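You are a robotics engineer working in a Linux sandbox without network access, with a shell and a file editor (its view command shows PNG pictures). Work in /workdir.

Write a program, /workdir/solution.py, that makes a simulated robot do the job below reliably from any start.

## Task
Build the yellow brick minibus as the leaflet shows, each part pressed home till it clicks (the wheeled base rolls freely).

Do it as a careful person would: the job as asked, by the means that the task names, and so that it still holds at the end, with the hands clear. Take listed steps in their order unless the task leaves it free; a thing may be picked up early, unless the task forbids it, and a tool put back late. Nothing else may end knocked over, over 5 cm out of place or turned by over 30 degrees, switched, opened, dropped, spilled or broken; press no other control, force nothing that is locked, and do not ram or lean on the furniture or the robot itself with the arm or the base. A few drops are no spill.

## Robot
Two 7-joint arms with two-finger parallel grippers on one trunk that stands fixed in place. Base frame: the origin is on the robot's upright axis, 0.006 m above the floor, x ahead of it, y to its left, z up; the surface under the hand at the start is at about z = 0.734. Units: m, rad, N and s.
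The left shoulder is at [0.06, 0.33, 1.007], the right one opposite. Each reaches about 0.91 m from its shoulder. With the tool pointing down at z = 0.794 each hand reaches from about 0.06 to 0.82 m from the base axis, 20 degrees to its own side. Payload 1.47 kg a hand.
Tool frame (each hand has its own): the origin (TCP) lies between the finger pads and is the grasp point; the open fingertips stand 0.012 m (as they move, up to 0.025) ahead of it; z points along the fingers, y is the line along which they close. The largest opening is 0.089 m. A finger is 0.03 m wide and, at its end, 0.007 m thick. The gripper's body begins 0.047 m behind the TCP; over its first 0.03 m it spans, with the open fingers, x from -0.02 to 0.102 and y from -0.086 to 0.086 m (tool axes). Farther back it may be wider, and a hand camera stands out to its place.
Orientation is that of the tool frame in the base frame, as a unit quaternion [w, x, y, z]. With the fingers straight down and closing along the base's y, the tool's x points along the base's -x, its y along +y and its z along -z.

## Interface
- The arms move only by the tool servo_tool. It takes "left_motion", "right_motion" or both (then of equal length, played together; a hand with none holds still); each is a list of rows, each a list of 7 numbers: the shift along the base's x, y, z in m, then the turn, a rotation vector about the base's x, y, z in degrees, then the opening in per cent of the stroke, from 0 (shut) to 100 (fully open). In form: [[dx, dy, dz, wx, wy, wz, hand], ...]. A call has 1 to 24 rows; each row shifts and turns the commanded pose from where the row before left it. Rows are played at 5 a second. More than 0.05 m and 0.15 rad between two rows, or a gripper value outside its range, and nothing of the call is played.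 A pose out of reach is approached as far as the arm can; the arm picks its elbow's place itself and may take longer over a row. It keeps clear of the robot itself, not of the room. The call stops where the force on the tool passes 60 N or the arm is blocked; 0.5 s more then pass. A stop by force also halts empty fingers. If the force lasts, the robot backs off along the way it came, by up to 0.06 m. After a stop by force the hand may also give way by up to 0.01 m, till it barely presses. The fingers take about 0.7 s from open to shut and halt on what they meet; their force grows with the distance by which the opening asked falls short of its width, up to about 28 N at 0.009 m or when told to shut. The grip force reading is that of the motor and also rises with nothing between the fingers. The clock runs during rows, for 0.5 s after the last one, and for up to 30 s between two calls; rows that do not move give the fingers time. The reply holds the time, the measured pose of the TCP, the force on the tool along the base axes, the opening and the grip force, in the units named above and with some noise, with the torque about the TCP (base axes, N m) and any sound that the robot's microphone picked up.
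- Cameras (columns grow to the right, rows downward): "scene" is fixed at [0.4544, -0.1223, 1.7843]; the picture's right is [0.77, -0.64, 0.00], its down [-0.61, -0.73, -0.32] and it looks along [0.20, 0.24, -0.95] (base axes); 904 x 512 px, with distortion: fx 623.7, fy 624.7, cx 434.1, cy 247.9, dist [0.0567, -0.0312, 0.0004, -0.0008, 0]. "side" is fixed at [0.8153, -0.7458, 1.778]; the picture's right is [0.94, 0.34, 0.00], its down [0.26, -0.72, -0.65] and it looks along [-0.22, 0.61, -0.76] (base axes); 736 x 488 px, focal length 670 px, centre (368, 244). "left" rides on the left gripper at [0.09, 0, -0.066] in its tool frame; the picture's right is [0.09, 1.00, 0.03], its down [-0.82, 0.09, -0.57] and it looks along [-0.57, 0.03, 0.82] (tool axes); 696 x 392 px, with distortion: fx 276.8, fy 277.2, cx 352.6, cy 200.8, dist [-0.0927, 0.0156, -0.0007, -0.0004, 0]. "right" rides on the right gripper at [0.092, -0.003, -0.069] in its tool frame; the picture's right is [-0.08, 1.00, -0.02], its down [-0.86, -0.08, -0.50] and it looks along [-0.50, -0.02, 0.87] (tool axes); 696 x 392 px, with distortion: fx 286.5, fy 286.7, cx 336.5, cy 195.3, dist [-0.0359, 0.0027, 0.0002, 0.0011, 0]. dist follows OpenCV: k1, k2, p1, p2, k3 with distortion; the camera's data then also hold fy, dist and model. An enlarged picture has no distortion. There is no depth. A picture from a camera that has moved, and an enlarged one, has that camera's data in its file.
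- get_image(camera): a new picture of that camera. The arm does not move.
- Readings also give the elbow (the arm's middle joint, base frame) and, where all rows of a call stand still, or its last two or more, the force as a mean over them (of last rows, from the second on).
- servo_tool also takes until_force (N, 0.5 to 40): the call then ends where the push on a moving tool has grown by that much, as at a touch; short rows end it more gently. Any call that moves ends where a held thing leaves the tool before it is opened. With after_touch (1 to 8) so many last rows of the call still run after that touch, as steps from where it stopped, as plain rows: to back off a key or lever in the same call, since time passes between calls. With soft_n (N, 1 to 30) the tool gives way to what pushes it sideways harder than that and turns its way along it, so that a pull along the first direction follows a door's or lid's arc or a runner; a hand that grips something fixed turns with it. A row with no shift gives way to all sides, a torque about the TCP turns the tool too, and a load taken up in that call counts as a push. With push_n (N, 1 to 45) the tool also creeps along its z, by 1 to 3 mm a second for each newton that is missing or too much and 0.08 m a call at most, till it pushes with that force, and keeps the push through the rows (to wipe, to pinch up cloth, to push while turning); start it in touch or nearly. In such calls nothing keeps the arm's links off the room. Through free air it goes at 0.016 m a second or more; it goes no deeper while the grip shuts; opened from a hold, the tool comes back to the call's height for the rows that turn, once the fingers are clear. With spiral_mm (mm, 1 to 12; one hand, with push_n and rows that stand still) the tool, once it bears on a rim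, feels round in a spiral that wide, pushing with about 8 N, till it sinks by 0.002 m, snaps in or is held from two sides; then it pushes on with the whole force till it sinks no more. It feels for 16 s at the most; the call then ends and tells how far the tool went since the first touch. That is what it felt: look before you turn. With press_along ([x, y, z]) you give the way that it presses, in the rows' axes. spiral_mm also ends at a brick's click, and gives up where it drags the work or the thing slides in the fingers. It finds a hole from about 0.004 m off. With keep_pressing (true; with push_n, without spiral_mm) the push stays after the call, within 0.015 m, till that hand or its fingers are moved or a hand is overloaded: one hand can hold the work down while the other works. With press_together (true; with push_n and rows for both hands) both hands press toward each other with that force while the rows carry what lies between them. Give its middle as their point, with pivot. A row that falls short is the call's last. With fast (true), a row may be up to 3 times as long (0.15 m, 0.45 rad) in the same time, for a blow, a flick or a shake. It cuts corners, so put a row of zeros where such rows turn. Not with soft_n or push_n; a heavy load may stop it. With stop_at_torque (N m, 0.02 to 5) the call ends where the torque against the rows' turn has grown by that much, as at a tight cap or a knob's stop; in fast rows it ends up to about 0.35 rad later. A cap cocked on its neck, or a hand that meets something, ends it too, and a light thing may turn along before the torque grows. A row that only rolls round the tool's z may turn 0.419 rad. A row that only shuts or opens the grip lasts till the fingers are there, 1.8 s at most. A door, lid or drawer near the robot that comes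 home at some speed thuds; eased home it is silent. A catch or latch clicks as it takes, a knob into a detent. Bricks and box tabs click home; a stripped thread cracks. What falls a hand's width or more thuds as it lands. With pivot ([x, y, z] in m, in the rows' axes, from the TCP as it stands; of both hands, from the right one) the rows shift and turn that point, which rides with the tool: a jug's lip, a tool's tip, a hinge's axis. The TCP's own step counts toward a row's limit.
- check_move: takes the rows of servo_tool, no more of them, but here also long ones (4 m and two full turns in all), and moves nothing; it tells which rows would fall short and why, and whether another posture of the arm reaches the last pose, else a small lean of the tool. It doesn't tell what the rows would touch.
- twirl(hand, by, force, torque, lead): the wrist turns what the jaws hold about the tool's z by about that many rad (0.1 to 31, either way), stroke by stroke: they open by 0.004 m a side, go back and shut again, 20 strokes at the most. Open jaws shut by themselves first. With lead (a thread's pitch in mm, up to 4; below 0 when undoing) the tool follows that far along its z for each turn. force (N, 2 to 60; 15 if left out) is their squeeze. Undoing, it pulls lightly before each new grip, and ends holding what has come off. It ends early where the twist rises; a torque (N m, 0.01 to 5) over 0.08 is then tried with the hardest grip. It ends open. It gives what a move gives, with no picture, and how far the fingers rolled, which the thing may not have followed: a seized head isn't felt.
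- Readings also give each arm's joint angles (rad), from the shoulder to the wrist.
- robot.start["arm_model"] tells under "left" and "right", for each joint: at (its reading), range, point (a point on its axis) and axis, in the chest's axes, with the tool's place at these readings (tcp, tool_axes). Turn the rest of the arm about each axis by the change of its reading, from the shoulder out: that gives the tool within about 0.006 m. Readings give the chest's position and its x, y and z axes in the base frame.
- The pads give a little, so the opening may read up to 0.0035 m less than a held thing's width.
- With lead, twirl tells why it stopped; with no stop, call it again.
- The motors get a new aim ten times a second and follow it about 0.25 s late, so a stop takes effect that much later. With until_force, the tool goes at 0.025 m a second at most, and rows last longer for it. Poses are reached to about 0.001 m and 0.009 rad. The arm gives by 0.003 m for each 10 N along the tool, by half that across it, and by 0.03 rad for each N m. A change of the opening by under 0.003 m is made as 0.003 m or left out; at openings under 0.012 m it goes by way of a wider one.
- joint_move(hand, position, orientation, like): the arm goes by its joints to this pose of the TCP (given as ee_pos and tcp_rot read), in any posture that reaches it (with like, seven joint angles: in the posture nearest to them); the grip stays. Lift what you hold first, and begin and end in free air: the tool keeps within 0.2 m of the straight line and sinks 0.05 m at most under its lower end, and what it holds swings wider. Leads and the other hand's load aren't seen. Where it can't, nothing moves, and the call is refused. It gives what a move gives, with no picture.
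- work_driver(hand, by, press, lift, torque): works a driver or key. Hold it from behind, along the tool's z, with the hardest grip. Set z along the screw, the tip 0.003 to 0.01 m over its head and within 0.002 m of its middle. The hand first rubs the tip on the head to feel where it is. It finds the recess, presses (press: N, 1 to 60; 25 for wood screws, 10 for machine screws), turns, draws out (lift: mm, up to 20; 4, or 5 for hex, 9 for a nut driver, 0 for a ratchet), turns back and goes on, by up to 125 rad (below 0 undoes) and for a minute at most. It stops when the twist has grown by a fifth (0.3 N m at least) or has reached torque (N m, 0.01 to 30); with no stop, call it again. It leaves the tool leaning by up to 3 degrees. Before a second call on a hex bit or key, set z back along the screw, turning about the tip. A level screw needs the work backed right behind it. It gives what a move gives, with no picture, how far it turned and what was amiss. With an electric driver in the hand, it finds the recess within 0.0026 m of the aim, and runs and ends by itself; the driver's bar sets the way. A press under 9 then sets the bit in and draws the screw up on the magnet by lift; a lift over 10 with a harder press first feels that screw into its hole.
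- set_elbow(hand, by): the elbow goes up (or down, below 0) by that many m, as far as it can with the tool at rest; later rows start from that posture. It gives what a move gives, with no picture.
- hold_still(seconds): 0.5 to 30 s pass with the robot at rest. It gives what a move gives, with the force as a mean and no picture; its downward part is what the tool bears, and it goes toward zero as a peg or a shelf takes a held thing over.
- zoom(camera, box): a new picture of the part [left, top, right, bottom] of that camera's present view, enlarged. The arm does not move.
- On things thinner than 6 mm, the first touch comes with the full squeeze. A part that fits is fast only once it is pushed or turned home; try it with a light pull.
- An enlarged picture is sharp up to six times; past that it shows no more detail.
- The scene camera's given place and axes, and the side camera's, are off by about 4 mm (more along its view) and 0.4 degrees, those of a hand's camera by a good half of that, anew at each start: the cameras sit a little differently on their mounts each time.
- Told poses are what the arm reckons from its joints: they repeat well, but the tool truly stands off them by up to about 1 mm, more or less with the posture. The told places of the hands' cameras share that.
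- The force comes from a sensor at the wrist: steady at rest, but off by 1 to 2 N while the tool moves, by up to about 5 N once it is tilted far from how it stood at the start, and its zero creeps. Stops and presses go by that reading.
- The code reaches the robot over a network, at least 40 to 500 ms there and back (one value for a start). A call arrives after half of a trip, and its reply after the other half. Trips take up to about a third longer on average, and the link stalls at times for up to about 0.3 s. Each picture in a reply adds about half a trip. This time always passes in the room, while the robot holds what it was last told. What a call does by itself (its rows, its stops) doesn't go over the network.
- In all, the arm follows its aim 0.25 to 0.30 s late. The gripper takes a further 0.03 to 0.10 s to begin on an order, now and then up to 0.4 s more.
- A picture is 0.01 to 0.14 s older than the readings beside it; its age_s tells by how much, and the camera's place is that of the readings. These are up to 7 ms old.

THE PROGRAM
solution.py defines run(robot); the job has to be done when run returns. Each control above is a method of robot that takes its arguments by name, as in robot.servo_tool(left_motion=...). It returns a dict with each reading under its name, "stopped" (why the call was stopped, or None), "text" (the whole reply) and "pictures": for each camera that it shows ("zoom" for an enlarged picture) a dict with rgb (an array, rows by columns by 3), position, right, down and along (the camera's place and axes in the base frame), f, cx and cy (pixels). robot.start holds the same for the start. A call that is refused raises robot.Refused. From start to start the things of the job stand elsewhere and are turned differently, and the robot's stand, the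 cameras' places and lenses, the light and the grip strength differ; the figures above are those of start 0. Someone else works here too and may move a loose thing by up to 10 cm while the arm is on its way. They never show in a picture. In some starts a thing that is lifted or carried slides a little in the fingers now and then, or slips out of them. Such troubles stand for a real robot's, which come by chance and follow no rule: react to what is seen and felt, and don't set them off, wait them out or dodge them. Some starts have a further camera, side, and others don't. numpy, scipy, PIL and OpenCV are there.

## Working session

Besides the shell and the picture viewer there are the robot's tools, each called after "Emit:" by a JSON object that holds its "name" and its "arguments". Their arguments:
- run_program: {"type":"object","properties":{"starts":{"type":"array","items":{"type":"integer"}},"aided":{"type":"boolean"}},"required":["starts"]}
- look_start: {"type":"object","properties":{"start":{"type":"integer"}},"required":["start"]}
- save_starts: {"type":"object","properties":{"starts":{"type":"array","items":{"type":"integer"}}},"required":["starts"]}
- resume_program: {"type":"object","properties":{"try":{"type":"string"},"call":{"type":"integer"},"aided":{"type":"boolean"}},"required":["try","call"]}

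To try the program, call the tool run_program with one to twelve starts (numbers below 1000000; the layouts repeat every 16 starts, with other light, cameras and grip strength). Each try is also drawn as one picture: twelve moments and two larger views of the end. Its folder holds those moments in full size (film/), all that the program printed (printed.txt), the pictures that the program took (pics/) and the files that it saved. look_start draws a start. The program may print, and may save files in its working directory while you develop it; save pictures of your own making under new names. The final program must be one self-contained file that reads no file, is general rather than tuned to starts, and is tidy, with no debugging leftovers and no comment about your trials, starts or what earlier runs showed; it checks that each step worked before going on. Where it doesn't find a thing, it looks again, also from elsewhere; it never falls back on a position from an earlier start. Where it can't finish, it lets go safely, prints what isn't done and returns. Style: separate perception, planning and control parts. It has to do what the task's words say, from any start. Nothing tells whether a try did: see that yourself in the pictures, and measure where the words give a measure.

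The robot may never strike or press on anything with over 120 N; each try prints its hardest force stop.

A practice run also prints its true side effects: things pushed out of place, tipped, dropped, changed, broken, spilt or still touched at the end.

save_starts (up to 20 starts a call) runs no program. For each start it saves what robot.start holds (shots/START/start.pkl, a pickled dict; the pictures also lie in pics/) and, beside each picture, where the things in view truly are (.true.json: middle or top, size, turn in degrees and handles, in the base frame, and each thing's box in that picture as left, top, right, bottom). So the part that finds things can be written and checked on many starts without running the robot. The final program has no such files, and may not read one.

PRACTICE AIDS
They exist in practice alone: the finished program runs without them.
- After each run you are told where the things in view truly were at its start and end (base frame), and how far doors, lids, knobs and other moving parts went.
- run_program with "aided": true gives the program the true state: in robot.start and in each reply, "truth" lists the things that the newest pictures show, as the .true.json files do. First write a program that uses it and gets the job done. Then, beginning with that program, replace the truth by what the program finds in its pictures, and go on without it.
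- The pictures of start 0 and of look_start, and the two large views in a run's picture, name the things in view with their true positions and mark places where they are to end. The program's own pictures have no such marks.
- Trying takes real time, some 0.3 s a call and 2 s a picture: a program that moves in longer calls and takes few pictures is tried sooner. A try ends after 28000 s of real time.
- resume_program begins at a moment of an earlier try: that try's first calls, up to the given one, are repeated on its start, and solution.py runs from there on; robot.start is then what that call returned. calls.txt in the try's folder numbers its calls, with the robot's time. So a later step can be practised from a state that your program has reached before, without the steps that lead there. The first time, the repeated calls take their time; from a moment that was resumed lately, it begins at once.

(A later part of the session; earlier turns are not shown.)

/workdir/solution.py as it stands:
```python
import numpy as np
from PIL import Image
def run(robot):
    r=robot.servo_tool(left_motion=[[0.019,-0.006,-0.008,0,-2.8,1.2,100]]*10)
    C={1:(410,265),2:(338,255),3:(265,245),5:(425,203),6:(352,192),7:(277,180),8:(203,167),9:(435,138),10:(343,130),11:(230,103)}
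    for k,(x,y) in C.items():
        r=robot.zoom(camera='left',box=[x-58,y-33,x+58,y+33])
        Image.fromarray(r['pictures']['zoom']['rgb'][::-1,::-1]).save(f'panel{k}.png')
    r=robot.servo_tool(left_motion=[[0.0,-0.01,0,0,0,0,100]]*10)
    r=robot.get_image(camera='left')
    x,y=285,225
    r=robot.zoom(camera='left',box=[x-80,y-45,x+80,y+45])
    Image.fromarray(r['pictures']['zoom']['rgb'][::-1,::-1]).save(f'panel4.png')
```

View /workdir/pics/leaf0.png

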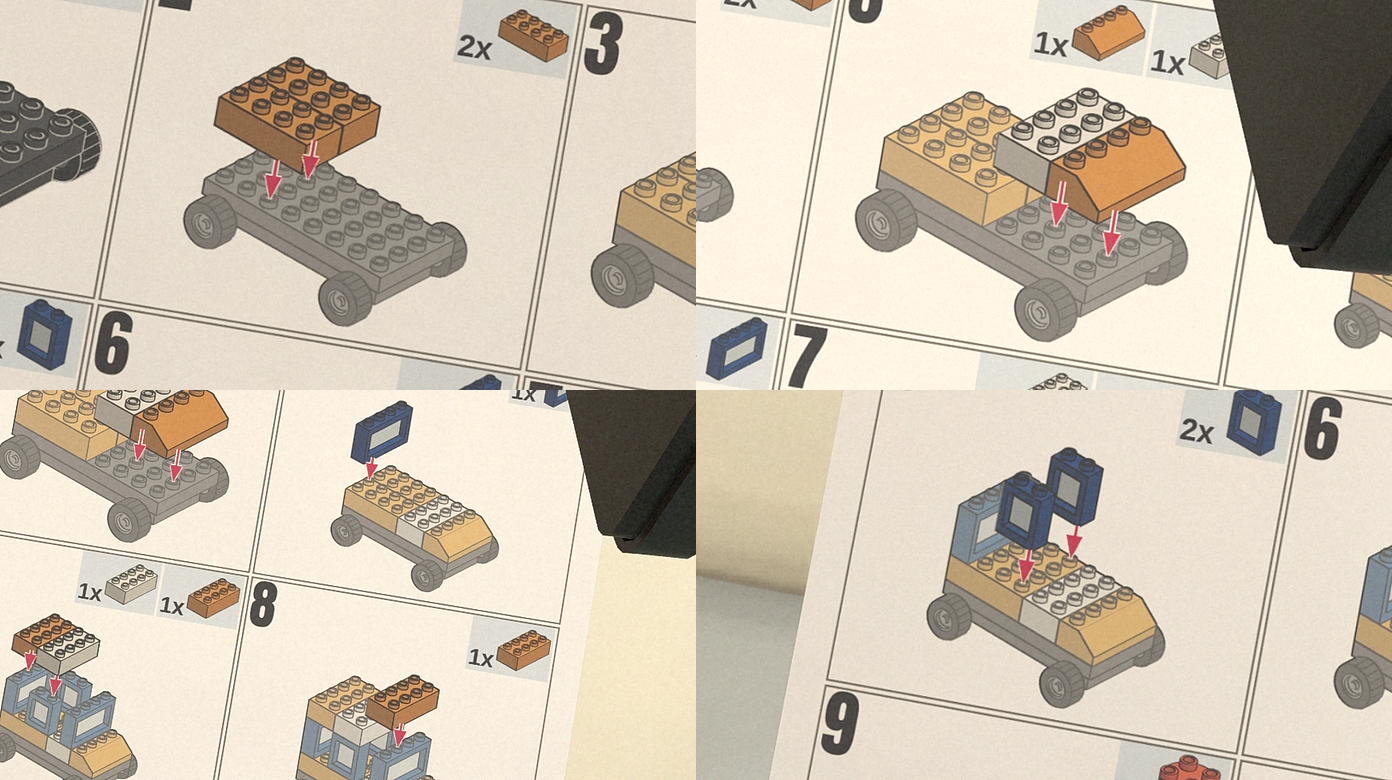

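View /workdir/pics/leaf1.png

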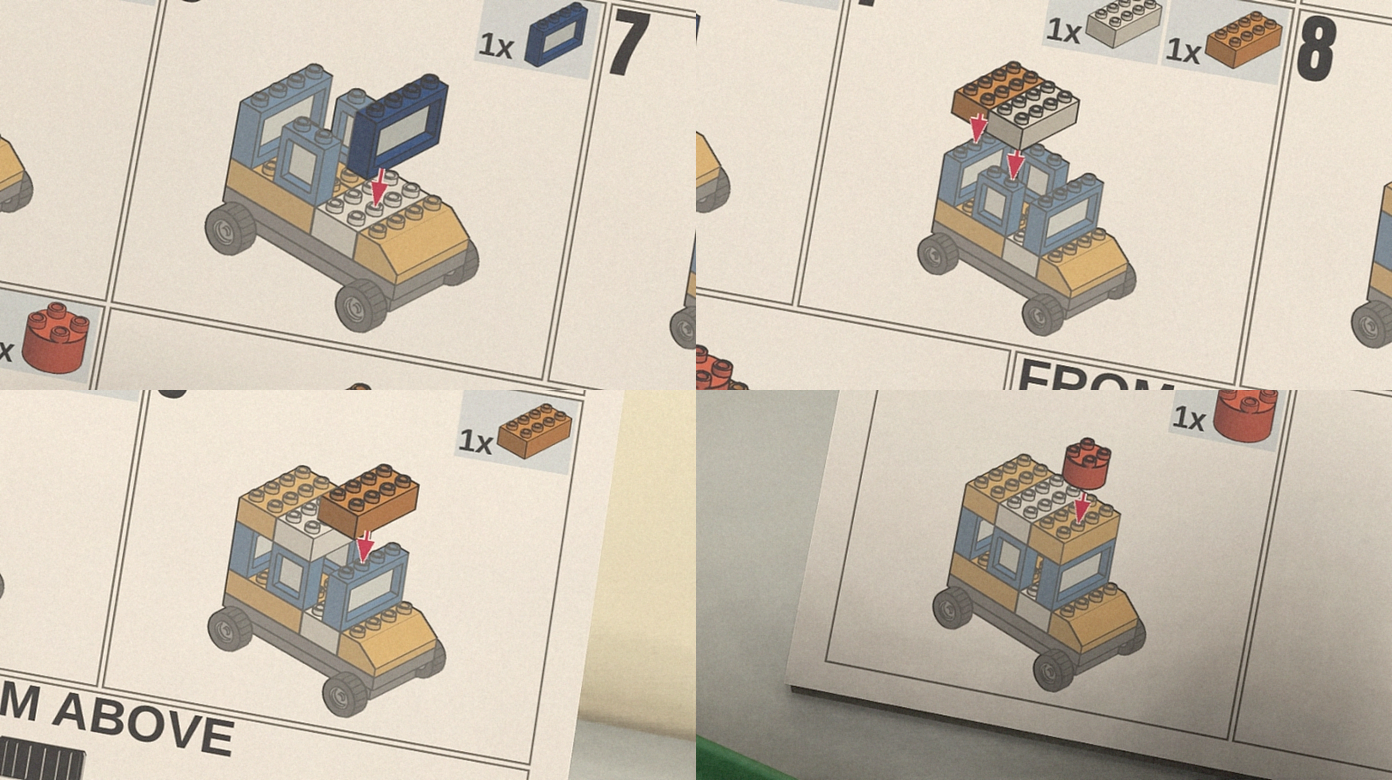

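View /workdir/pics/leaf2.png

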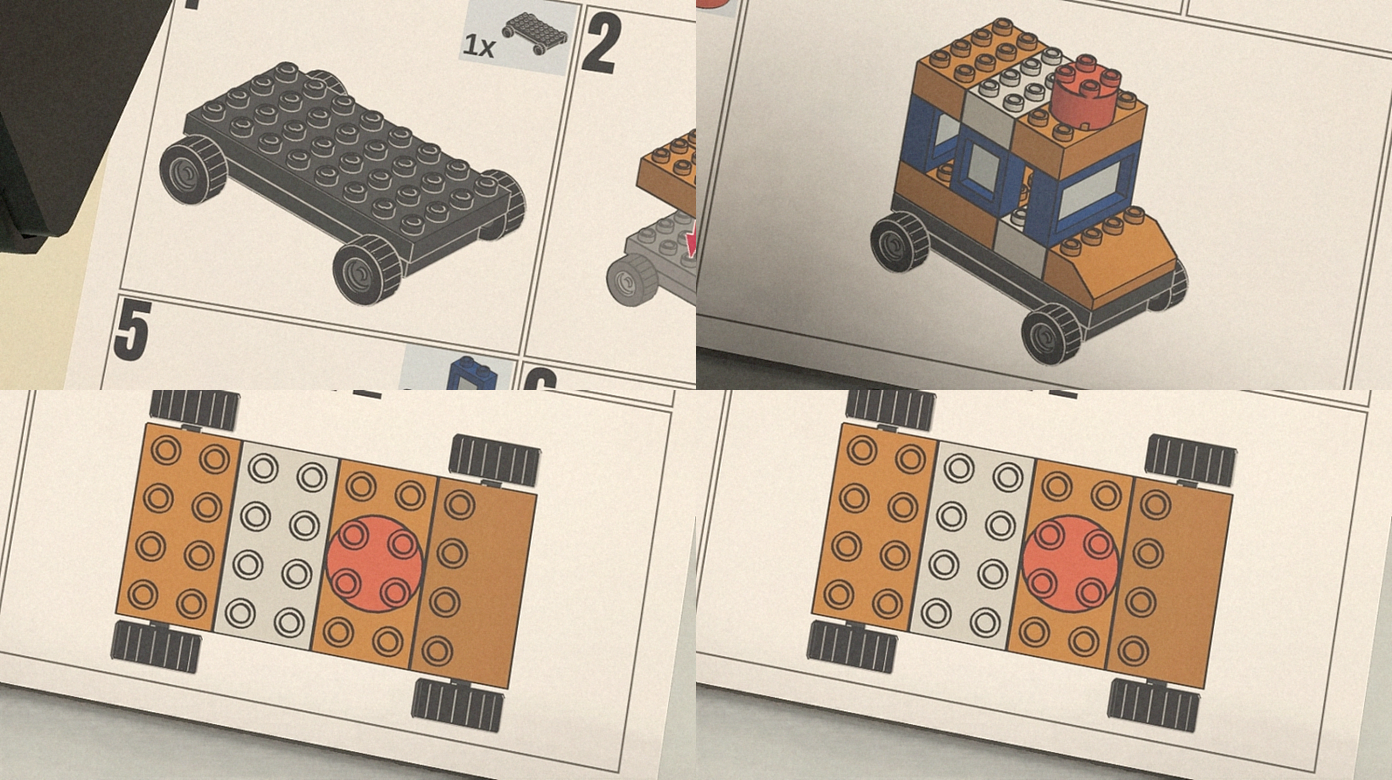

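```bash
cd /workdir; mkdir -p dev
python3 -c "
import pickle,numpy as np,cv2
from PIL import Image
for n in range(2):
    ims=[]
    for s in range(n*8,n*8+8):
        st=pickle.load(open(f'shots/{s}/start.pkl','rb'))
        p=st['pictures']['scene']; print(s,p['rgb'].shape,p['position'],p['along'],p['f'],[ (st['pictures'][k]['rgb'].shape,st['pictures'][k]['f']) for k in ('left','right')])
        im=cv2.resize(p['rgb'],(678,384),interpolation=cv2.INTER_AREA); cv2.putText(im,str(s),(10,30),0,1,(255,0,0),2); ims.append(im)
    Image.fromarray(np.vstack([np.hstack(ims[i:i+2]) for i in range(0,8,2)])).save(f'pics/sc{n}.png')
"
```

```text
0 (512, 904, 3) [ 0.4544 -0.1223  1.7843] [ 0.2022  0.2426 -0.9488] 623.7 [((392, 696, 3), 276.8), ((392, 696, 3), 286.5)]
1 (512, 904, 3) [ 0.3043 -0.2229  2.1081] [ 0.186   0.2966 -0.9367] 678.6 [((392, 696, 3), 342.5), ((392, 696, 3), 260.8)]
2 (512, 904, 3) [ 0.3557 -0.2238  1.9641] [ 0.1567  0.271  -0.9497] 689.4 [((392, 696, 3), 284.7), ((392, 696, 3), 306.9)]
3 (512, 904, 3) [0.33   0.0554 1.9462] [ 0.3074 -0.0081 -0.9516] 685.3 [((392, 696, 3), 255.2), ((392, 696, 3), 264.4)]
4 (512, 904, 3) [ 0.446  -0.077   1.7971] [ 0.1755  0.2539 -0.9512] 582.9 [((392, 696, 3), 272.8), ((392, 696, 3), 295.1)]
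5 (512, 904, 3) [0.3661 0.1142 1.8446] [ 0.1779 -0.0357 -0.9834] 688.4 [((392, 696, 3), 243.3), ((392, 696, 3), 228.3)]
6 (512, 904, 3) [ 0.1999 -0.0876  1.7838] [ 0.3366  0.0184 -0.9415] 660.7 [((392, 696, 3), 267.3), ((392, 696, 3), 282.7)]
7 (512, 904, 3) [0.4163 0.3836 1.7752] [ 0.1413 -0.2285 -0.9632] 464.8 [((392, 696, 3), 217.8), ((392, 696, 3), 269.9)]
8 (512, 904, 3) [0.4089 0.094  1.9147] [ 0.1978  0.0038 -0.9802] 692.2 [((392, 696, 3), 266.4), ((392, 696, 3), 324.2)]
9 (512, 904, 3) [ 0.3745 -0.1135  1.9532] [ 0.1767  0.1132 -0.9777] 582.4 [((392, 696, 3), 246.9), ((392, 696, 3), 230.3)]
10 (512, 904, 3) [0.3641 0.2139 1.8277] [ 0.1151 -0.1778 -0.9773] 509.4 [((392, 696, 3), 293.6), ((392, 696, 3), 245.2)]
11 (512, 904, 3) [0.2797 0.229  1.7806] [ 0.3132 -0.2105 -0.926 ] 678.6 [((392, 696, 3), 232.3), ((392, 696, 3), 291.2)]
12 (512, 904, 3) [0.355  0.1666 1.8589] [ 0.245  -0.192  -0.9503] 644.8 [((392, 696, 3), 266.8), ((392, 696, 3), 245.6)]
13 (512, 904, 3) [0.3861 0.1275 1.8058] [ 0.2336 -0.1562 -0.9597] 678.6 [((392, 696, 3), 251.4), ((392, 696, 3), 258.3)]
14 (512, 904, 3) [0.3124 0.4425 2.1031] [ 0.2313 -0.3158 -0.9202] 713.2 [((392, 696, 3), 260.5), ((392, 696, 3), 282.6)]
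15 (512, 904, 3) [0.4079 0.107  1.9533] [ 0.2751  0.0693 -0.9589] 706.1 [((392, 696, 3), 298.3), ((392, 696, 3), 261.4)]
```

View /workdir/pics/sc0.png

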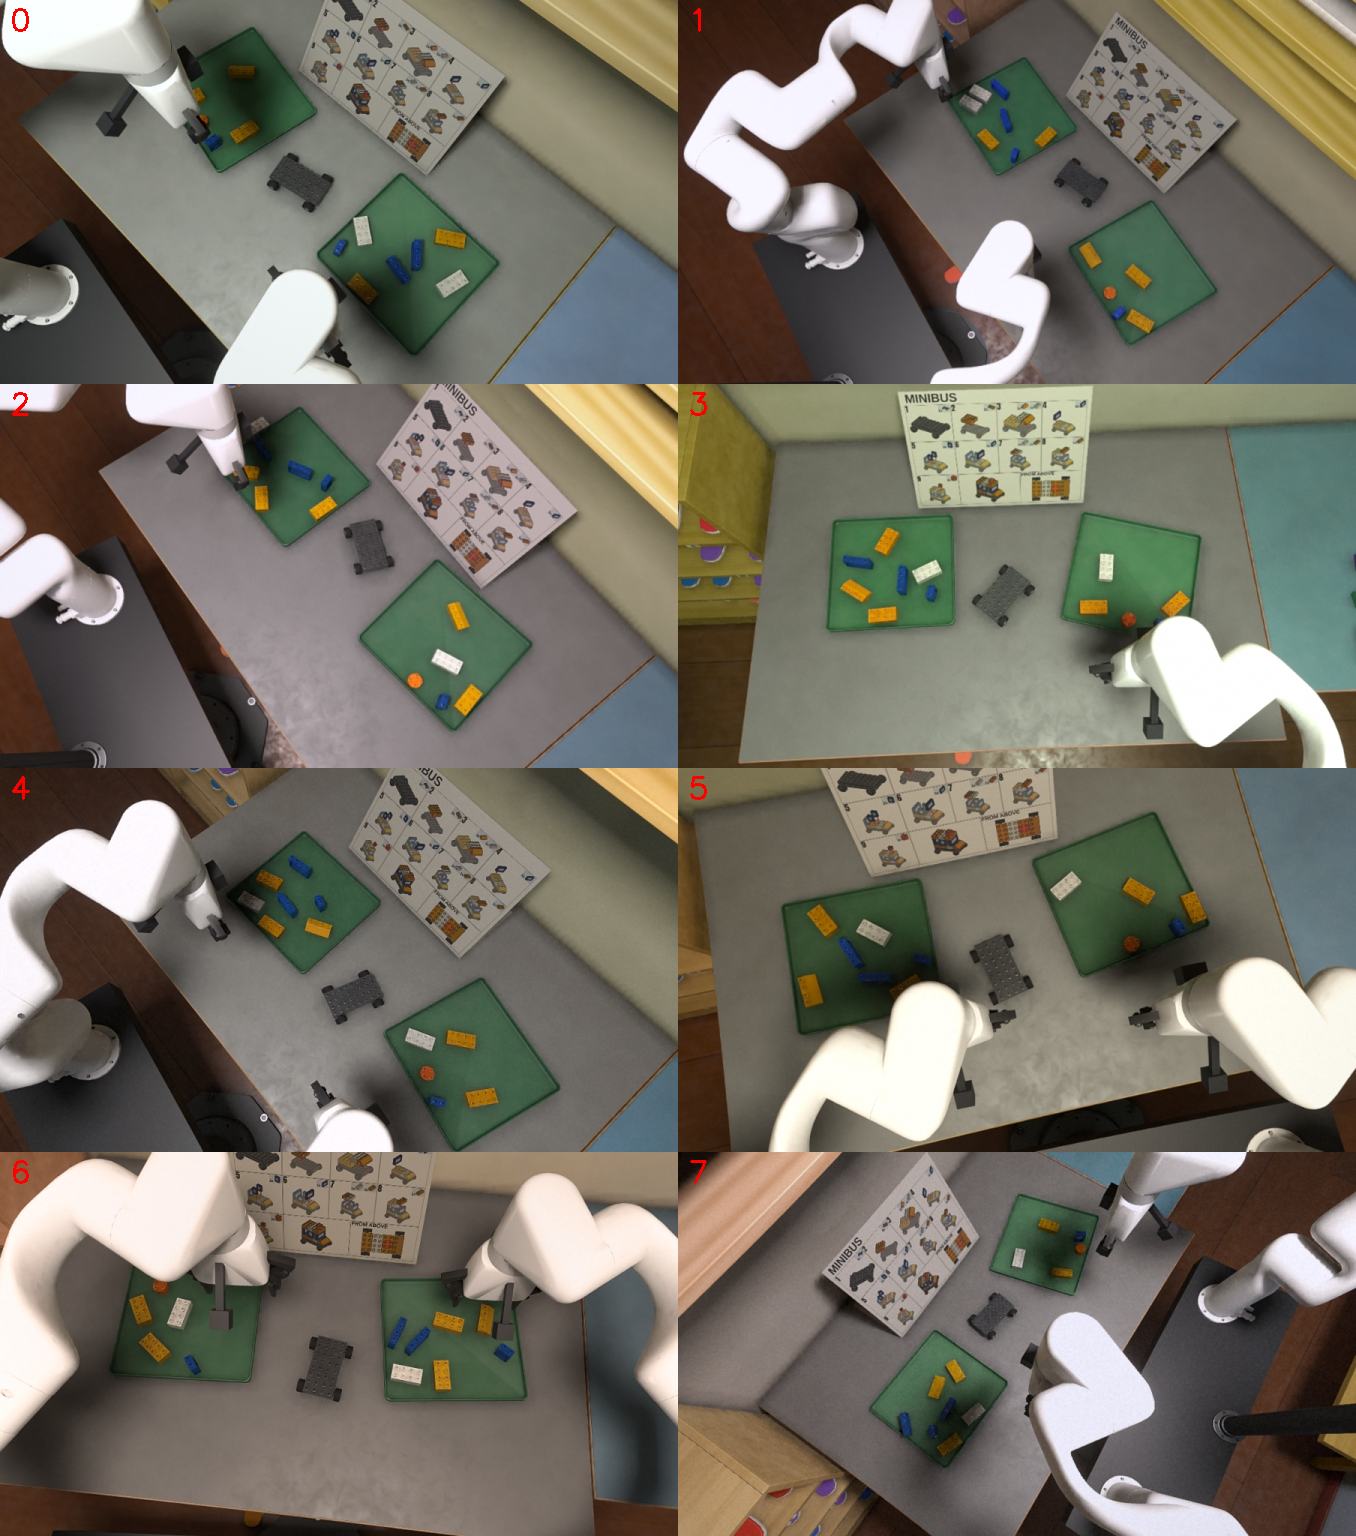

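View /workdir/pics/sc1.png

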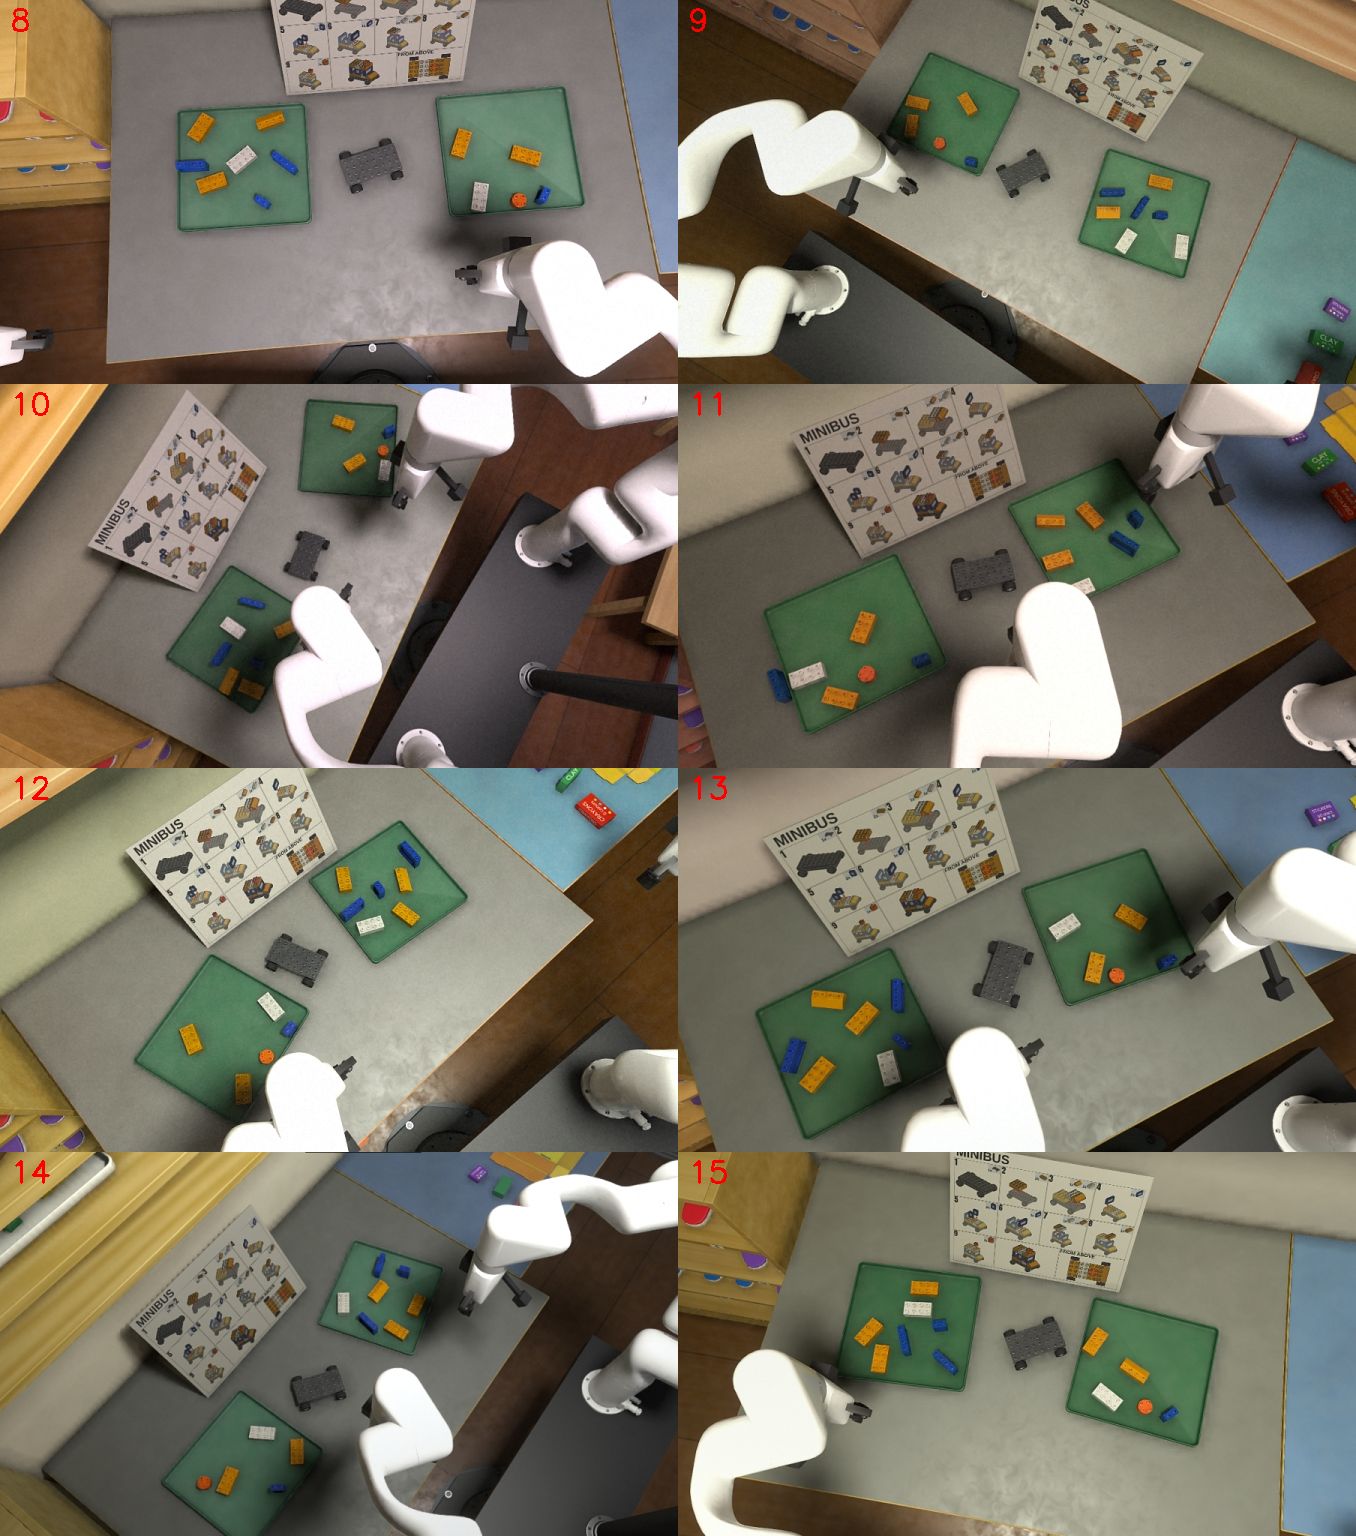

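```bash
cd /workdir; cat > dev/x_lib.py <<'EOF'
import numpy as np, pickle
from scipy.spatial.transform import Rotation as Rot
np.set_printoptions(precision=4, suppress=True, linewidth=200)
DOWN=np.diag([-1.,1,-1])
def Rz(a): return Rot.from_rotvec([0,0,a]).as_matrix()
def down(yaw): return Rz(yaw)@DOWN
def wrap(a,p=2*np.pi): return (a+p/2)%p-p/2
def tip(w):
    y=0.035465-(0.0887-w)/2
    return 0.012+np.sqrt(0.055**2-y*y)-0.042039
class Arm:
    def __init__(s,robot,name):
        s.robot=robot; s.n=name; s.r=robot.start; s.g=100
    @property
    def p(s): return np.array(s.r[s.n+'_ee_pos'])
    @property
    def R(s):
        q=s.r[s.n+'_tcp_rot']; return Rot.from_quat([q[1],q[2],q[3],q[0]]).as_matrix()
    @property
    def yaw(s): return np.arctan2(-s.R[1,0],-s.R[0,0])
    def log(s,tag):
        r=s.r;n=s.n
        extra=[l for l in r['text'].split('\n') if not l.startswith(('left_','right_','chest','time_s'))]
        print(tag,'t',r['time_s'],r[n+'_ee_pos'],'rot',np.degrees(Rot.from_matrix(s.R@DOWN).as_rotvec()).round(2),'F',r[n+'_force'],'T',r[n+'_wrist_torque'],'w',r[n+'_grip_width'],r[n+'_gripper_force'],'q',r[n+'_joint angles'],'stop',r['stopped'],extra)
    def rows(s,rows,tag='',**k):
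        s.r=s.robot.servo_tool(**{s.n+'_motion':[[float(v) for v in r] for r in rows]},**k); s.log(tag); return s.r
    def go(s,p,yaw=None,g=None,step=0.04,tag='go',dyaw=None,**k):
        if g is not None: s.g=g
        d=np.array(p)-s.p
        if dyaw is not None: w=np.array([0,0,dyaw])
        elif yaw is not None: w=Rot.from_matrix(down(yaw)@s.R.T).as_rotvec()
        else: w=np.zeros(3)
        n=int(max(1,np.ceil(np.linalg.norm(d)/step),np.ceil(np.linalg.norm(w)/0.14)))
        rows=[list(d/n)+list(np.degrees(w)/n)+[s.g]]*n
        for i in range(0,n,24): s.rows(rows[i:i+24],tag,**k)
    def grip(s,g):
        s.g=g; s.rows([[0]*6+[g]],'grip')
    def pic(s,name=None):
        r=s.robot.get_image(camera=s.n); s.cam=r['pictures'][s.n]; return r
    def zoom_at(s,P,half):
        c=s.cam; d=np.array(P)-c['position']; z=d@c['along']
        u=c['cx']+c['f']*(d@c['right'])/z; v=c['cy']+c['f']*(d@c['down'])/z
        h=half*c['f']/z
        return s.robot.zoom(camera=s.n,box=[int(max(0,u-h)),int(max(0,v-h*.563)),int(min(696,u+h)),int(min(392,v+h*.563))])
def show(r,names=None):
    for t in r.get('truth',[]):
        if 'wheel'!=t['name'][-5:] and (names is None or np.linalg.norm(np.array(t['centre'][:2])-names[:2])<0.09): print('   ',t['name'],t['centre'],t.get('yaw'),t.get('tilt'),t.get('foot_top_z'))
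EOF
cat > dev/x1.py <<'EOF'
def run(robot):
    L=Arm(robot,'left')
    T=robot.start['truth']
    base=[t for t in T if 'base' in t['name']][0]
    bc=np.array(base['centre']); by=np.radians(base['yaw']); table=base['foot_top_z'][0]
    print(robot.check_move(left_motion=[[0.1,0.07,-0.25,0,0,0,100],[0,0,0,0,0,90,100]]))
    print(robot.check_move(left_motion=[[0.1,0.07,-0.25,0,0,0,100],[0,0,0,0,0,-90,100]]))
    print(robot.check_move(left_motion=[[0.32,0.07,-0.33,0,0,0,100]]))
    b=np.array([0.608,0.367,0.738]); yaw=np.radians(-4)
    L.go(b+[0,0,0.12],yaw,g=60)
    L.rows([[0]*6+[L.g]]*2,'still')
    L.pic(); L.zoom_at(b+[0,0,0.015],0.07)
    L.go(b+[0,0,0.005+tip(0.032)],yaw,step=0.02)
    L.grip(0)
    L.pic(); L.zoom_at(b+[0,0,0.015],0.06)
    L.go(b+[0,0,0.12])
    ux=np.array([np.cos(by),np.sin(by),0]); uy=np.array([-ux[1],ux[0],0])
    tgt=np.array([bc[0],bc[1],table+0.032])-0.032*ux+0.016*uy
    L.go(tgt+[0,0,0.06+tip(0.032)],by+np.pi)
    L.go(tgt+[0,0,0.03+tip(0.032)],by+np.pi)
    r=L.pic(); show(r,tgt); L.zoom_at(tgt+[0,0,0.02],0.09)
    L.go(tgt+[0,0,0.015+tip(0.032)],by+np.pi)
    L.rows([[0,0,-0.001,0,0,0,0]]*14,'touch',until_force=3)
    L.rows([[0]*7]*3,'still')
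    for i in range(16):
        L.rows([[0,0,-0.001,0,0,0,0]]+[[0]*7]*3,'step')
        if L.r['left_force'][2]>40: break
    r=L.pic(); show(r,tgt); L.zoom_at(tgt+[0,0,0.01],0.07)
    robot.zoom(camera='side',box=[370,160,510,260])
    L.grip(50)
    L.go(L.p+[0,0,0.06])
    r=L.pic(); show(r,tgt); L.zoom_at(tgt+[0,0,0.01],0.08)
    print(tgt)
EOF
cat dev/x_lib.py dev/x1.py > solution.py
```

```text
(no output)
```

Emit:
{"name": "run_program", "arguments": {"starts": [0], "aided": true}}

```text
start 0: the program ran to its end; ended at 47 s after 42 calls; force stops 0; side effects: none; picture: runs/007_start0/film.png
truly, at the start (base frame, m): dark grey wheeled base middle [0.63, 0.183, 0.752], turned -72.0 degrees; yellow two-by-four brick middle [0.804, -0.136, 0.75], turned -51.0 degrees; yellow two-by-four brick middle [0.557, 0.521, 0.75], turned -7.0 degrees; white two-by-four brick middle [0.665, 0.002, 0.75], turned 59.0 degrees; yellow two-by-four sloped brick middle [0.703, 0.508, 0.75], turned 50.0 degrees; blue one-by-four window frame middle [0.719, -0.115, 0.759], turned -135.0 degrees; blue one-by-two window frame middle [0.599, 0.005, 0.759], turned -158.0 degrees; blue one-by-two window frame middle [0.532, 0.389, 0.759], turned 0.0 degrees; blue one-by-four window frame middle [0.667, -0.113, 0.759], turned 86.0 degrees; yellow two-by-four brick middle [0.582, -0.094, 0.75], turned 96.0 degrees; white two-by-four brick middle [0.738, -0.209, 0.75], turned 171.0 degrees; yellow two-by-four brick middle [0.608, 0.367, 0.75], turned 176.0 degrees; orange round brick middle [0.542, 0.454, 0.75], turned 59.0 degrees; toy wheel middle [0.577, 0.218, 0.748], turned to 0.0 degrees (shut 0.0, open 360.0); toy wheel middle [0.653, 0.242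, 0.748], turned to 0.0 degrees (shut 0.0, open 360.0); toy wheel middle [0.607, 0.124, 0.748], turned to 0.0 degrees (shut 0.0, open 360.0)
truly, at the end (base frame, m): dark grey wheeled base middle [0.632, 0.178, 0.752], turned -72.0 degrees; yellow two-by-four brick middle [0.804, -0.136, 0.75], turned -51.0 degrees; yellow two-by-four brick middle [0.557, 0.521, 0.75], turned -7.0 degrees; white two-by-four brick middle [0.665, 0.002, 0.75], turned 59.0 degrees; yellow two-by-four sloped brick middle [0.703, 0.508, 0.75], turned 50.0 degrees; blue one-by-four window frame middle [0.719, -0.115, 0.759], turned -135.0 degrees; blue one-by-two window frame middle [0.599, 0.005, 0.759], turned -158.0 degrees; blue one-by-two window frame middle [0.532, 0.389, 0.759], turned 0.0 degrees; blue one-by-four window frame middle [0.667, -0.113, 0.759], turned 86.0 degrees; yellow two-by-four brick middle [0.582, -0.094, 0.75], turned 96.0 degrees; white two-by-four brick middle [0.738, -0.209, 0.75], turned 171.0 degrees; yellow two-by-four brick middle [0.638, 0.213, 0.782], turned -72.0 degrees; orange round brick middle [0.542, 0.454, 0.75], turned 59.0 degrees; toy wheel middle [0.655, 0.237, 0.748], turned to 21.4 degrees (shut 0.0, open 360.0); toy wheel middle [0.579, 0.213, 0.748], turned to 25.0 degrees (shut 0.0, open 360.0); toy wheel middle [0.685, 0.144, 0.748], turned to 13.3 degrees (shut 0.0, open 360.0)
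truly, parts that move: toy wheel turns from 0 (shut) to 360 (open) degrees: 0 at the start, -0.7 to 0.9 on the way, -0.2 at the end; toy wheel turns from 0 (shut) to 360 (open) degrees: 0 at the start, 0 to 3.8 on the way, 3.3 at the end; toy wheel turns from 0 (shut) to 360 (open) degrees: 0 at the start, 0 to 0 on the way, 0 at the end; toy wheel turns from 0 (shut) to 360 (open) degrees: 0 at the start, -0.3 to 0.2 on the way, 0.2 at the end; toy wheel turns from 0 (shut) to 360 (open) degrees: -0.7 at the start, -0.7 to -0.4 on the way, -0.4 at the end; toy wheel turns from 0 (shut) to 360 (open) degrees: 4.2 at the start, 4.2 to 4.3 on the way, 4.3 at the end; toy wheel turns from 0 (shut) to 360 (open) degrees: 0.2 at the start, 0.2 to 0.2 on the way, 0.2 at the end; toy wheel turns from 0 (shut) to 360 (open) degrees: 5.4 at the start, 5.4 to 7.9 on the way, 7.9 at the end
23] F [-2.2, -1.0, 15.8] T [0.2, 0.33, 0.03] w 0.0315 28.2 q [2.588, -0.878, -2.178, 1.67, -0.827, 1.051, -0.567] stop None ["left joints allow a turn about the tool's z of: [2.618, -3.84]"]
step t 35.0 [0.6368, 0.2159, 0.7991] rot [  0.13  -0.67 108.23] F [-2.4, -0.9, 17.0] T [0.16, 0.34, 0.03] w 0.0315 27.4 q [2.588, -0.878, -2.178, 1.67, -0.827, 1.049, -0.567] stop None ["left joints allow a turn about the tool's z of: [2.618, -3.84]"]
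step t 36.5 [0.6371, 0.2151, 0.7993] rot [  0.    -0.53 108.23] F [-3.3, -1.0, 18.6] T [0.11, 0.29, 0.01] w 0.0315 27.6 q [2.59, -0.878, -2.176, 1.67, -0.829, 1.047, -0.567] stop None ["left joints allow a turn about the tool's z of: [2.618, -3.84]"]
step t 38.0 [0.6371, 0.215, 0.7992] rot [ -0.13  -0.53 108.14] F [-4.2, -1.5, 20.4] T [0.11, 0.29, 0.03] w 0.0315 27.6 q [2.588, -0.88, -2.176, 1.67, -0.829, 1.047, -0.567] stop None ["left joints allow a turn about the tool's z of: [2.618, -3.84]"]
step t 39.5 [0.6372, 0.2143, 0.7991] rot [ -0.27  -0.53 108.14] F [-4.6, -1.6, 21.7] T [0.1, 0.28, 0.03] w 0.0315 28.1 q [2.588, -0.88, -2.176, 1.67, -0.829, 1.045, -0.567] stop None ["left joints allow a turn about the tool's z of: [2.618, -3.84]"]
step t 41.0 [0.6373, 0.2143, 0.7991] rot [ -0.27  -0.53 108.14] F [-4.5, -1.5, 22.0] T [0.05, 0.29, 0.0] w 0.0315 28.0 q [2.588, -0.88, -2.176, 1.67, -0.829, 1.045, -0.567] stop None ["left joints allow a turn about the tool's z of: [2.618, -3.84]"]
step t 42.5 [0.6376, 0.2137, 0.799] rot [ -0.53  -0.53 107.98] F [-4.6, -1.5, 24.8] T [0.04, 0.3, 0.01] w 0.0315 27.7 q [2.588, -0.881, -2.175, 1.672, -0.831, 1.042, -0.567] stop None ["left joints allow a turn about the tool's z of: [2.618, -3.84]"]
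    dark grey wheeled base [0.632, 0.178, 0.752] -72.0 0 [0.734, 0.77]
    yellow two-by-four brick [0.638, 0.213, 0.782] -72.0 1 [0.77, 0.794]
grip t 45.0 [0.6381, 0.2139, 0.799] rot [ -0.53  -0.53 107.98] F [-0.5, 0.1, -0.1] T [-0.01, -0.06, 0.0] w 0.0445 0.1 q [2.585, -0.881, -2.171, 1.672, -0.834, 1.042, -0.565] stop None ["left joints allow a turn about the tool's z of: [2.618, -3.84]"]
go t 46.1 [0.6354, 0.22, 0.8437] rot [  0.27  -0.27 108.39] F [0.2, 0.2, 0.1] T [0.0, 0.04, 0.01] w 0.0445 0.1 q [2.541, -0.82, -2.105, 1.656, -0.775, 1.133, -0.597] stop None ["left joints allow a turn about the tool's z of: [2.618, -3.84]"]
    dark grey wheeled base [0.632, 0.178, 0.752] -72.0 0 [0.734, 0.77]
    yellow two-by-four brick [0.638, 0.213, 0.782] -72.0 0 [0.77, 0.794]
[0.6353 0.2184 0.766 ]
```

```bash
cd /workdir; d=$(ls -d runs/* | tail -1); cat $d/printed.txt | cut -c1-600; ls $d/pics
```

```text
{'stopped': None, 'text': 'every row is in reach', 'every row is in reach': '', 'truth': [{'name': 'dark grey wheeled base', 'centre': [0.63, 0.183, 0.752], 'size': [0.128, 0.09, 0.036], 'yaw': -72.0, 'tilt': 0, 'foot_top_z': [0.734, 0.77]}, {'name': 'yellow two-by-four brick', 'centre': [0.804, -0.136, 0.75], 'size': [0.064, 0.032, 0.023], 'yaw': -51.0, 'tilt': 0, 'foot_top_z': [0.738, 0.761]}, {'name': 'yellow two-by-four brick', 'centre': [0.557, 0.521, 0.75], 'size': [0.064, 0.032, 0.023], 'yaw': -7.0, 'tilt': 0, 'foot_top_z': [0.738, 0.761]}, {'name': 'white two-by-four brick', 'centre': 
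{'stopped': None, 'text': 'left hand would fall short: row 2 (row 2: joint 7 at its end (1 is at the shoulder); short by 0.0 m and 0.942 rad; another posture of the arm reaches the last pose)', 'left hand would fall short': 'row 2 (row 2: joint 7 at its end (1 is at the shoulder); short by 0.0 m and 0.942 rad; another posture of the arm reaches the last pose)', 'truth': [{'name': 'dark grey wheeled base', 'centre': [0.63, 0.183, 0.752], 'size': [0.128, 0.09, 0.036], 'yaw': -72.0, 'tilt': 0, 'foot_top_z': [0.734, 0.77]}, {'name': 'yellow two-by-four brick', 'centre': [0.804, -0.136, 0.75], 'siz
{'stopped': None, 'text': 'left hand would fall short: row 1 (row 1: joint 7 at its end (1 is at the shoulder); short by 0.053 m and 0.0 rad; no clear posture reaches the last pose from here; it does with the tool turned by [0.367, -0.367, 0.0] rad about the base axes)', 'left hand would fall short': 'row 1 (row 1: joint 7 at its end (1 is at the shoulder); short by 0.053 m and 0.0 rad; no clear posture reaches the last pose from here; it does with the tool turned by [0.367, -0.367, 0.0] rad about the base axes)', 'truth': [{'name': 'dark grey wheeled base', 'centre': [0.63, 0.183, 0.752], 'si
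go t 2.7 [0.6077, 0.3671, 0.8579] rot [ 0.    0.23 -3.9 ] F [-0.2, 0.2, 0.0] T [-0.02, -0.04, 0.0] w 0.0528 0.1 q [2.053, -0.948, -1.796, 1.792, -0.979, 1.264, -2.676] stop None ["left joints allow a turn about the tool's z of: [0.349, -6.283]"]
still t 3.8 [0.6076, 0.367, 0.8582] rot [ 0.    0.23 -3.9 ] F [0.0, 0.1, 0.0] T [0.0, -0.01, 0.0] w 0.0528 0.0 q [2.051, -0.946, -1.796, 1.794, -0.979, 1.262, -2.676] stop None ["left joints allow a turn about the tool's z of: [0.349, -6.283]"]
go t 6.1 [0.6086, 0.3664, 0.7676] rot [ 0.11 -0.34 -4.01] F [0.0, 0.0, -0.1] T [-0.01, -0.01, 0.0] w 0.0528 0.1 q [2.108, -1.065, -1.944, 1.831, -1.133, 1.119, -2.611] stop None ["left joints allow a turn about the tool's z of: [0.524, -6.283]"]
grip t 7.2 [0.6084, 0.3668, 0.7671] rot [ 0.23 -0.34 -4.01] F [-0.3, 0.0, -0.4] T [0.0, -0.04, 0.0] w 0.0315 28.2 q [2.108, -1.065, -1.944, 1.833, -1.134, 1.119, -2.611] stop None ["left joints allow a turn about the tool's z of: [0.524, -6.283]"]
go t 9.0 [0.6074, 0.3677, 0.8579] rot [ 0.11 -0.34 -4.01] F [-0.1, -0.1, -0.3] T [0.02, -0.02, 0.0] w 0.0315 28.1 q [2.04, -0.956, -1.784, 1.803, -0.997, 1.262, -2.667] stop None ["left joints allow a turn about the tool's z of: [0.349, -6.283]"]
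go t 12.5 [0.636, 0.2183, 0.8513] rot [ -0.4    0.13 107.98] F [0.0, 0.5, -0.3] T [-0.07, 0.0, 0.01] w 0.0315 28.2 q [2.546, -0.792, -2.119, 1.656, -0.738, 1.121, -0.625] stop None ["left joints allow a turn about the tool's z of: [2.618, -4.014]"]
go t 13.4 [0.6353, 0.2171, 0.8212] rot [  0.13   0.13 107.66] F [-0.1, -0.5, -0.2] T [0.06, -0.03, 0.01] w 0.0315 28.0 q [2.567, -0.841, -2.15, 1.669, -0.784, 1.082, -0.6] stop None ["left joints allow a turn about the tool's z of: [2.618, -3.84]"]
    dark grey wheeled base [0.63, 0.183, 0.752] -72.0 0 [0.734, 0.77]
    yellow two-by-four brick [0.635, 0.217, 0.803] -72.0 0 [0.791, 0.815]
go t 14.8 [0.635, 0.2181, 0.8045] rot [  0.13  -0.4  108.23] F [-0.5, -0.1, -0.2] T [0.0, -0.07, 0.0] w 0.0315 27.9 q [2.578, -0.86, -2.171, 1.681, -0.813, 1.052, -0.576] stop None ["left joints allow a turn about the tool's z of: [2.618, -3.84]"]
touch t 17.1 [0.6358, 0.2189, 0.7994] rot [  0.13  -0.4  108.23] F [-0.2, 0.0, 0.3] T [0.0, -0.02, 0.01] w 0.0315 28.0 q [2.581, -0.871, -2.178, 1.679, -0.822, 1.045, -0.572] stop stopped in row 8 (left hand): the force on the tool changed by as much as was asked; the commanded pose now lies on the row's line, as far along as the tool got ["left joints allow a turn about the tool's z of: [2.618, -3.84]", "stopped in row 8 (left hand): the force on the tool changed by as much as was asked; the commanded pose now lies on the row's line, as far along as the tool got"]
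still t 18.4 [0.6359, 0.2188, 0.7994] rot [  0.13  -0.4  108.23] F [-0.1, -0.1, 0.1] T [0.01, 0.0, 0.01] w 0.0315 28.0 q [2.581, -0.871, -2.178, 1.679, -0.822, 1.045, -0.572] stop None ["left joints allow a turn about the tool's z of: [2.618, -3.84]"]
step t 19.9 [0.6359, 0.2188, 0.7993] rot [  0.27  -0.4  108.23] F [-0.1, 0.0, 2.3] T [0.04, 0.06, 0.02] w 0.0315 27.7 q [2.583, -0.873, -2.178, 1.676, -0.822, 1.049, -0.572] stop None ["left joints allow a turn about the tool's z of: [2.618, -3.84]"]
step t 21.4 [0.636, 0.2185, 0.7993] rot [  0.27  -0.4  108.23] F [-0.5, -0.1, 3.9] T [0.03, 0.07, 0.0] w 0.0315 28.0 q [2.583, -0.873, -2.178, 1.676, -0.822, 1.049, -0.572] stop None ["left joints allow a turn about the tool's z of: [2.618, -3.84]"]
step t 22.9 [0.6359, 0.2187, 0.7993] rot [  0.13  -0.53 108.23] F [0.1, -0.2, 5.4] T [0.12, 0.11, 0.0] w 0.0315 27.8 q [2.583, -0.873, -2.178, 1.677, -0.824, 1.047, -0.571] stop None ["left joints allow a turn about the tool's z of: [2.618, -3.84]"]
step t 24.5 [0.636, 0.2174, 0.7994] rot [  0.4   -0.53 108.23] F [-1.1, -0.4, 7.0] T [0.1, 0.17, 0.03] w 0.0315 27.9 q [2.587, -0.874, -2.178, 1.672, -0.824, 1.051, -0.571] stop None ["left joints allow a turn about the tool's z of: [2.618, -3.84]"]
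step t 26.0 [0.6361, 0.217, 0.7994] rot [  0.27  -0.67 108.23] F [-0.9, -0.3, 8.4] T [0.12, 0.15, 0.02] w 0.0315 27.4 q [2.587, -0.874, -2.178, 1.672, -0.826, 1.051, -0.569] stop None ["left joints allow a turn about the tool's z of: [2.618, -3.84]"]
step t 27.5 [0.636, 0.2175, 0.7994] rot [  0.27  -0.67 108.23] F [-1.7, -0.4, 10.1] T [0.13, 0.19, 0.03] w 0.0315 28.4 q [2.585, -0.874, -2.178, 1.674, -0.826, 1.051, -0.571] stop None ["left joints allow a turn about the tool's z of: [2.618, -3.84]"]
step t 29.0 [0.6363, 0.2168, 0.7994] rot [  0.27  -0.67 108.23] F [-1.7, -0.6, 11.4] T [0.15, 0.26, 0.05] w 0.0315 27.5 q [2.588, -0.876, -2.178, 1.67, -0.826, 1.051, -0.569] stop None ["left joints allow a turn about the tool's z of: [2.618, -3.84]"]
step t 30.5 [0.6364, 0.2166, 0.7994] rot [  0.27  -0.67 108.23] F [-2.1, -0.7, 13.0] T [0.15, 0.3, 0.05] w 0.0315 27.8 q [2.588, -0.876, -2.178, 1.67, -0.826, 1.052, -0.569] stop None ["left joints allow a turn about the tool's z of: [2.618, -3.84]"]
step t 32.0 [0.6367, 0.2162, 0.7991] rot [  0.27  -0.67 108.23] F [-2.6, -0.9, 14.6] T [0.19, 0.31, 0.06] w 0.0315 28.0 q [2.59, -0.878, -2.178, 1.669, -0.826, 1.052, -0.567] stop None ["left joints allow a turn about the tool's z of: [2.618, -3.84]"]
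step t 33.5 [0.6367, 0.2163, 0.7991] rot [  0.13  -0.53 108.23] F [-2.2, -1.0, 15.8] T [0.2, 0.33, 0.03] w 0.0315 28.2 q [2.588, -0.878, -2.178, 1.67, -0.827, 1.051, -0.567] stop None ["left joints allow a turn about the tool's z of: [2.618, -3.84]"]
step t 35.0 [0.6368, 0.2159, 0.7991] rot [  0.13  -0.67 108.23] F [-2.4, -0.9, 17.0] T [0.16, 0.34, 0.03] w 0.0315 27.4 q [2.588, -0.878, -2.178, 1.67, -0.827, 1.049, -0.567] stop None ["left joints allow a turn about the tool's z of: [2.618, -3.84]"]
step t 36.5 [0.6371, 0.2151, 0.7993] rot [  0.    -0.53 108.23] F [-3.3, -1.0, 18.6] T [0.11, 0.29, 0.01] w 0.0315 27.6 q [2.59, -0.878, -2.176, 1.67, -0.829, 1.047, -0.567] stop None ["left joints allow a turn about the tool's z of: [2.618, -3.84]"]
step t 38.0 [0.6371, 0.215, 0.7992] rot [ -0.13  -0.53 108.14] F [-4.2, -1.5, 20.4] T [0.11, 0.29, 0.03] w 0.0315 27.6 q [2.588, -0.88, -2.176, 1.67, -0.829, 1.047, -0.567] stop None ["left joints allow a turn about the tool's z of: [2.618, -3.84]"]
step t 39.5 [0.6372, 0.2143, 0.7991] rot [ -0.27  -0.53 108.14] F [-4.6, -1.6, 21.7] T [0.1, 0.28, 0.03] w 0.0315 28.1 q [2.588, -0.88, -2.176, 1.67, -0.829, 1.045, -0.567] stop None ["left joints allow a turn about the tool's z of: [2.618, -3.84]"]
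step t 41.0 [0.6373, 0.2143, 0.7991] rot [ -0.27  -0.53 108.14] F [-4.5, -1.5, 22.0] T [0.05, 0.29, 0.0] w 0.0315 28.0 q [2.588, -0.88, -2.176, 1.67, -0.829, 1.045, -0.567] stop None ["left joints allow a turn about the tool's z of: [2.618, -3.84]"]
step t 42.5 [0.6376, 0.2137, 0.799] rot [ -0.53  -0.53 107.98] F [-4.6, -1.5, 24.8] T [0.04, 0.3, 0.01] w 0.0315 27.7 q [2.588, -0.881, -2.175, 1.672, -0.831, 1.042, -0.567] stop None ["left joints allow a turn about the tool's z of: [2.618, -3.84]"]
    dark grey wheeled base [0.632, 0.178, 0.752] -72.0 0 [0.734, 0.77]
    yellow two-by-four brick [0.638, 0.213, 0.782] -72.0 1 [0.77, 0.794]
grip t 45.0 [0.6381, 0.2139, 0.799] rot [ -0.53  -0.53 107.98] F [-0.5, 0.1, -0.1] T [-0.01, -0.06, 0.0] w 0.0445 0.1 q [2.585, -0.881, -2.171, 1.672, -0.834, 1.042, -0.565] stop None ["left joints allow a turn about the tool's z of: [2.618, -3.84]"]
go t 46.1 [0.6354, 0.22, 0.8437] rot [  0.27  -0.27 108.39] F [0.2, 0.2, 0.1] T [0.0, 0.04, 0.01] w 0.0445 0.1 q [2.541, -0.82, -2.105, 1.656, -0.775, 1.133, -0.597] stop None ["left joints allow a turn about the tool's z of: [2.618, -3.84]"]
    dark grey wheeled base [0.632, 0.178, 0.752] -72.0 0 [0.734, 0.77]
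    yellow two-by-four brick [0.638, 0.213, 0.782] -72.0 0 [0.77, 0.794]
[0.6353 0.2184 0.766 ]
000_left.json
000_left.png
000_right.json
000_right.png
000_scene.json
000_scene.png
000_side.json
000_side.png
006_left.json
006_left.png
007_zoom.json
007_zoom.png
011_left.json
011_left.png
012_zoom.json
012_zoom.png
017_left.json
017_left.png
018_zoom.json
018_zoom.png
043_left.json
043_left.png
044_zoom.json
044_zoom.png
045_zoom.json
045_zoom.png
048_left.json
048_left.png
049_zoom.json
049_zoom.png
```

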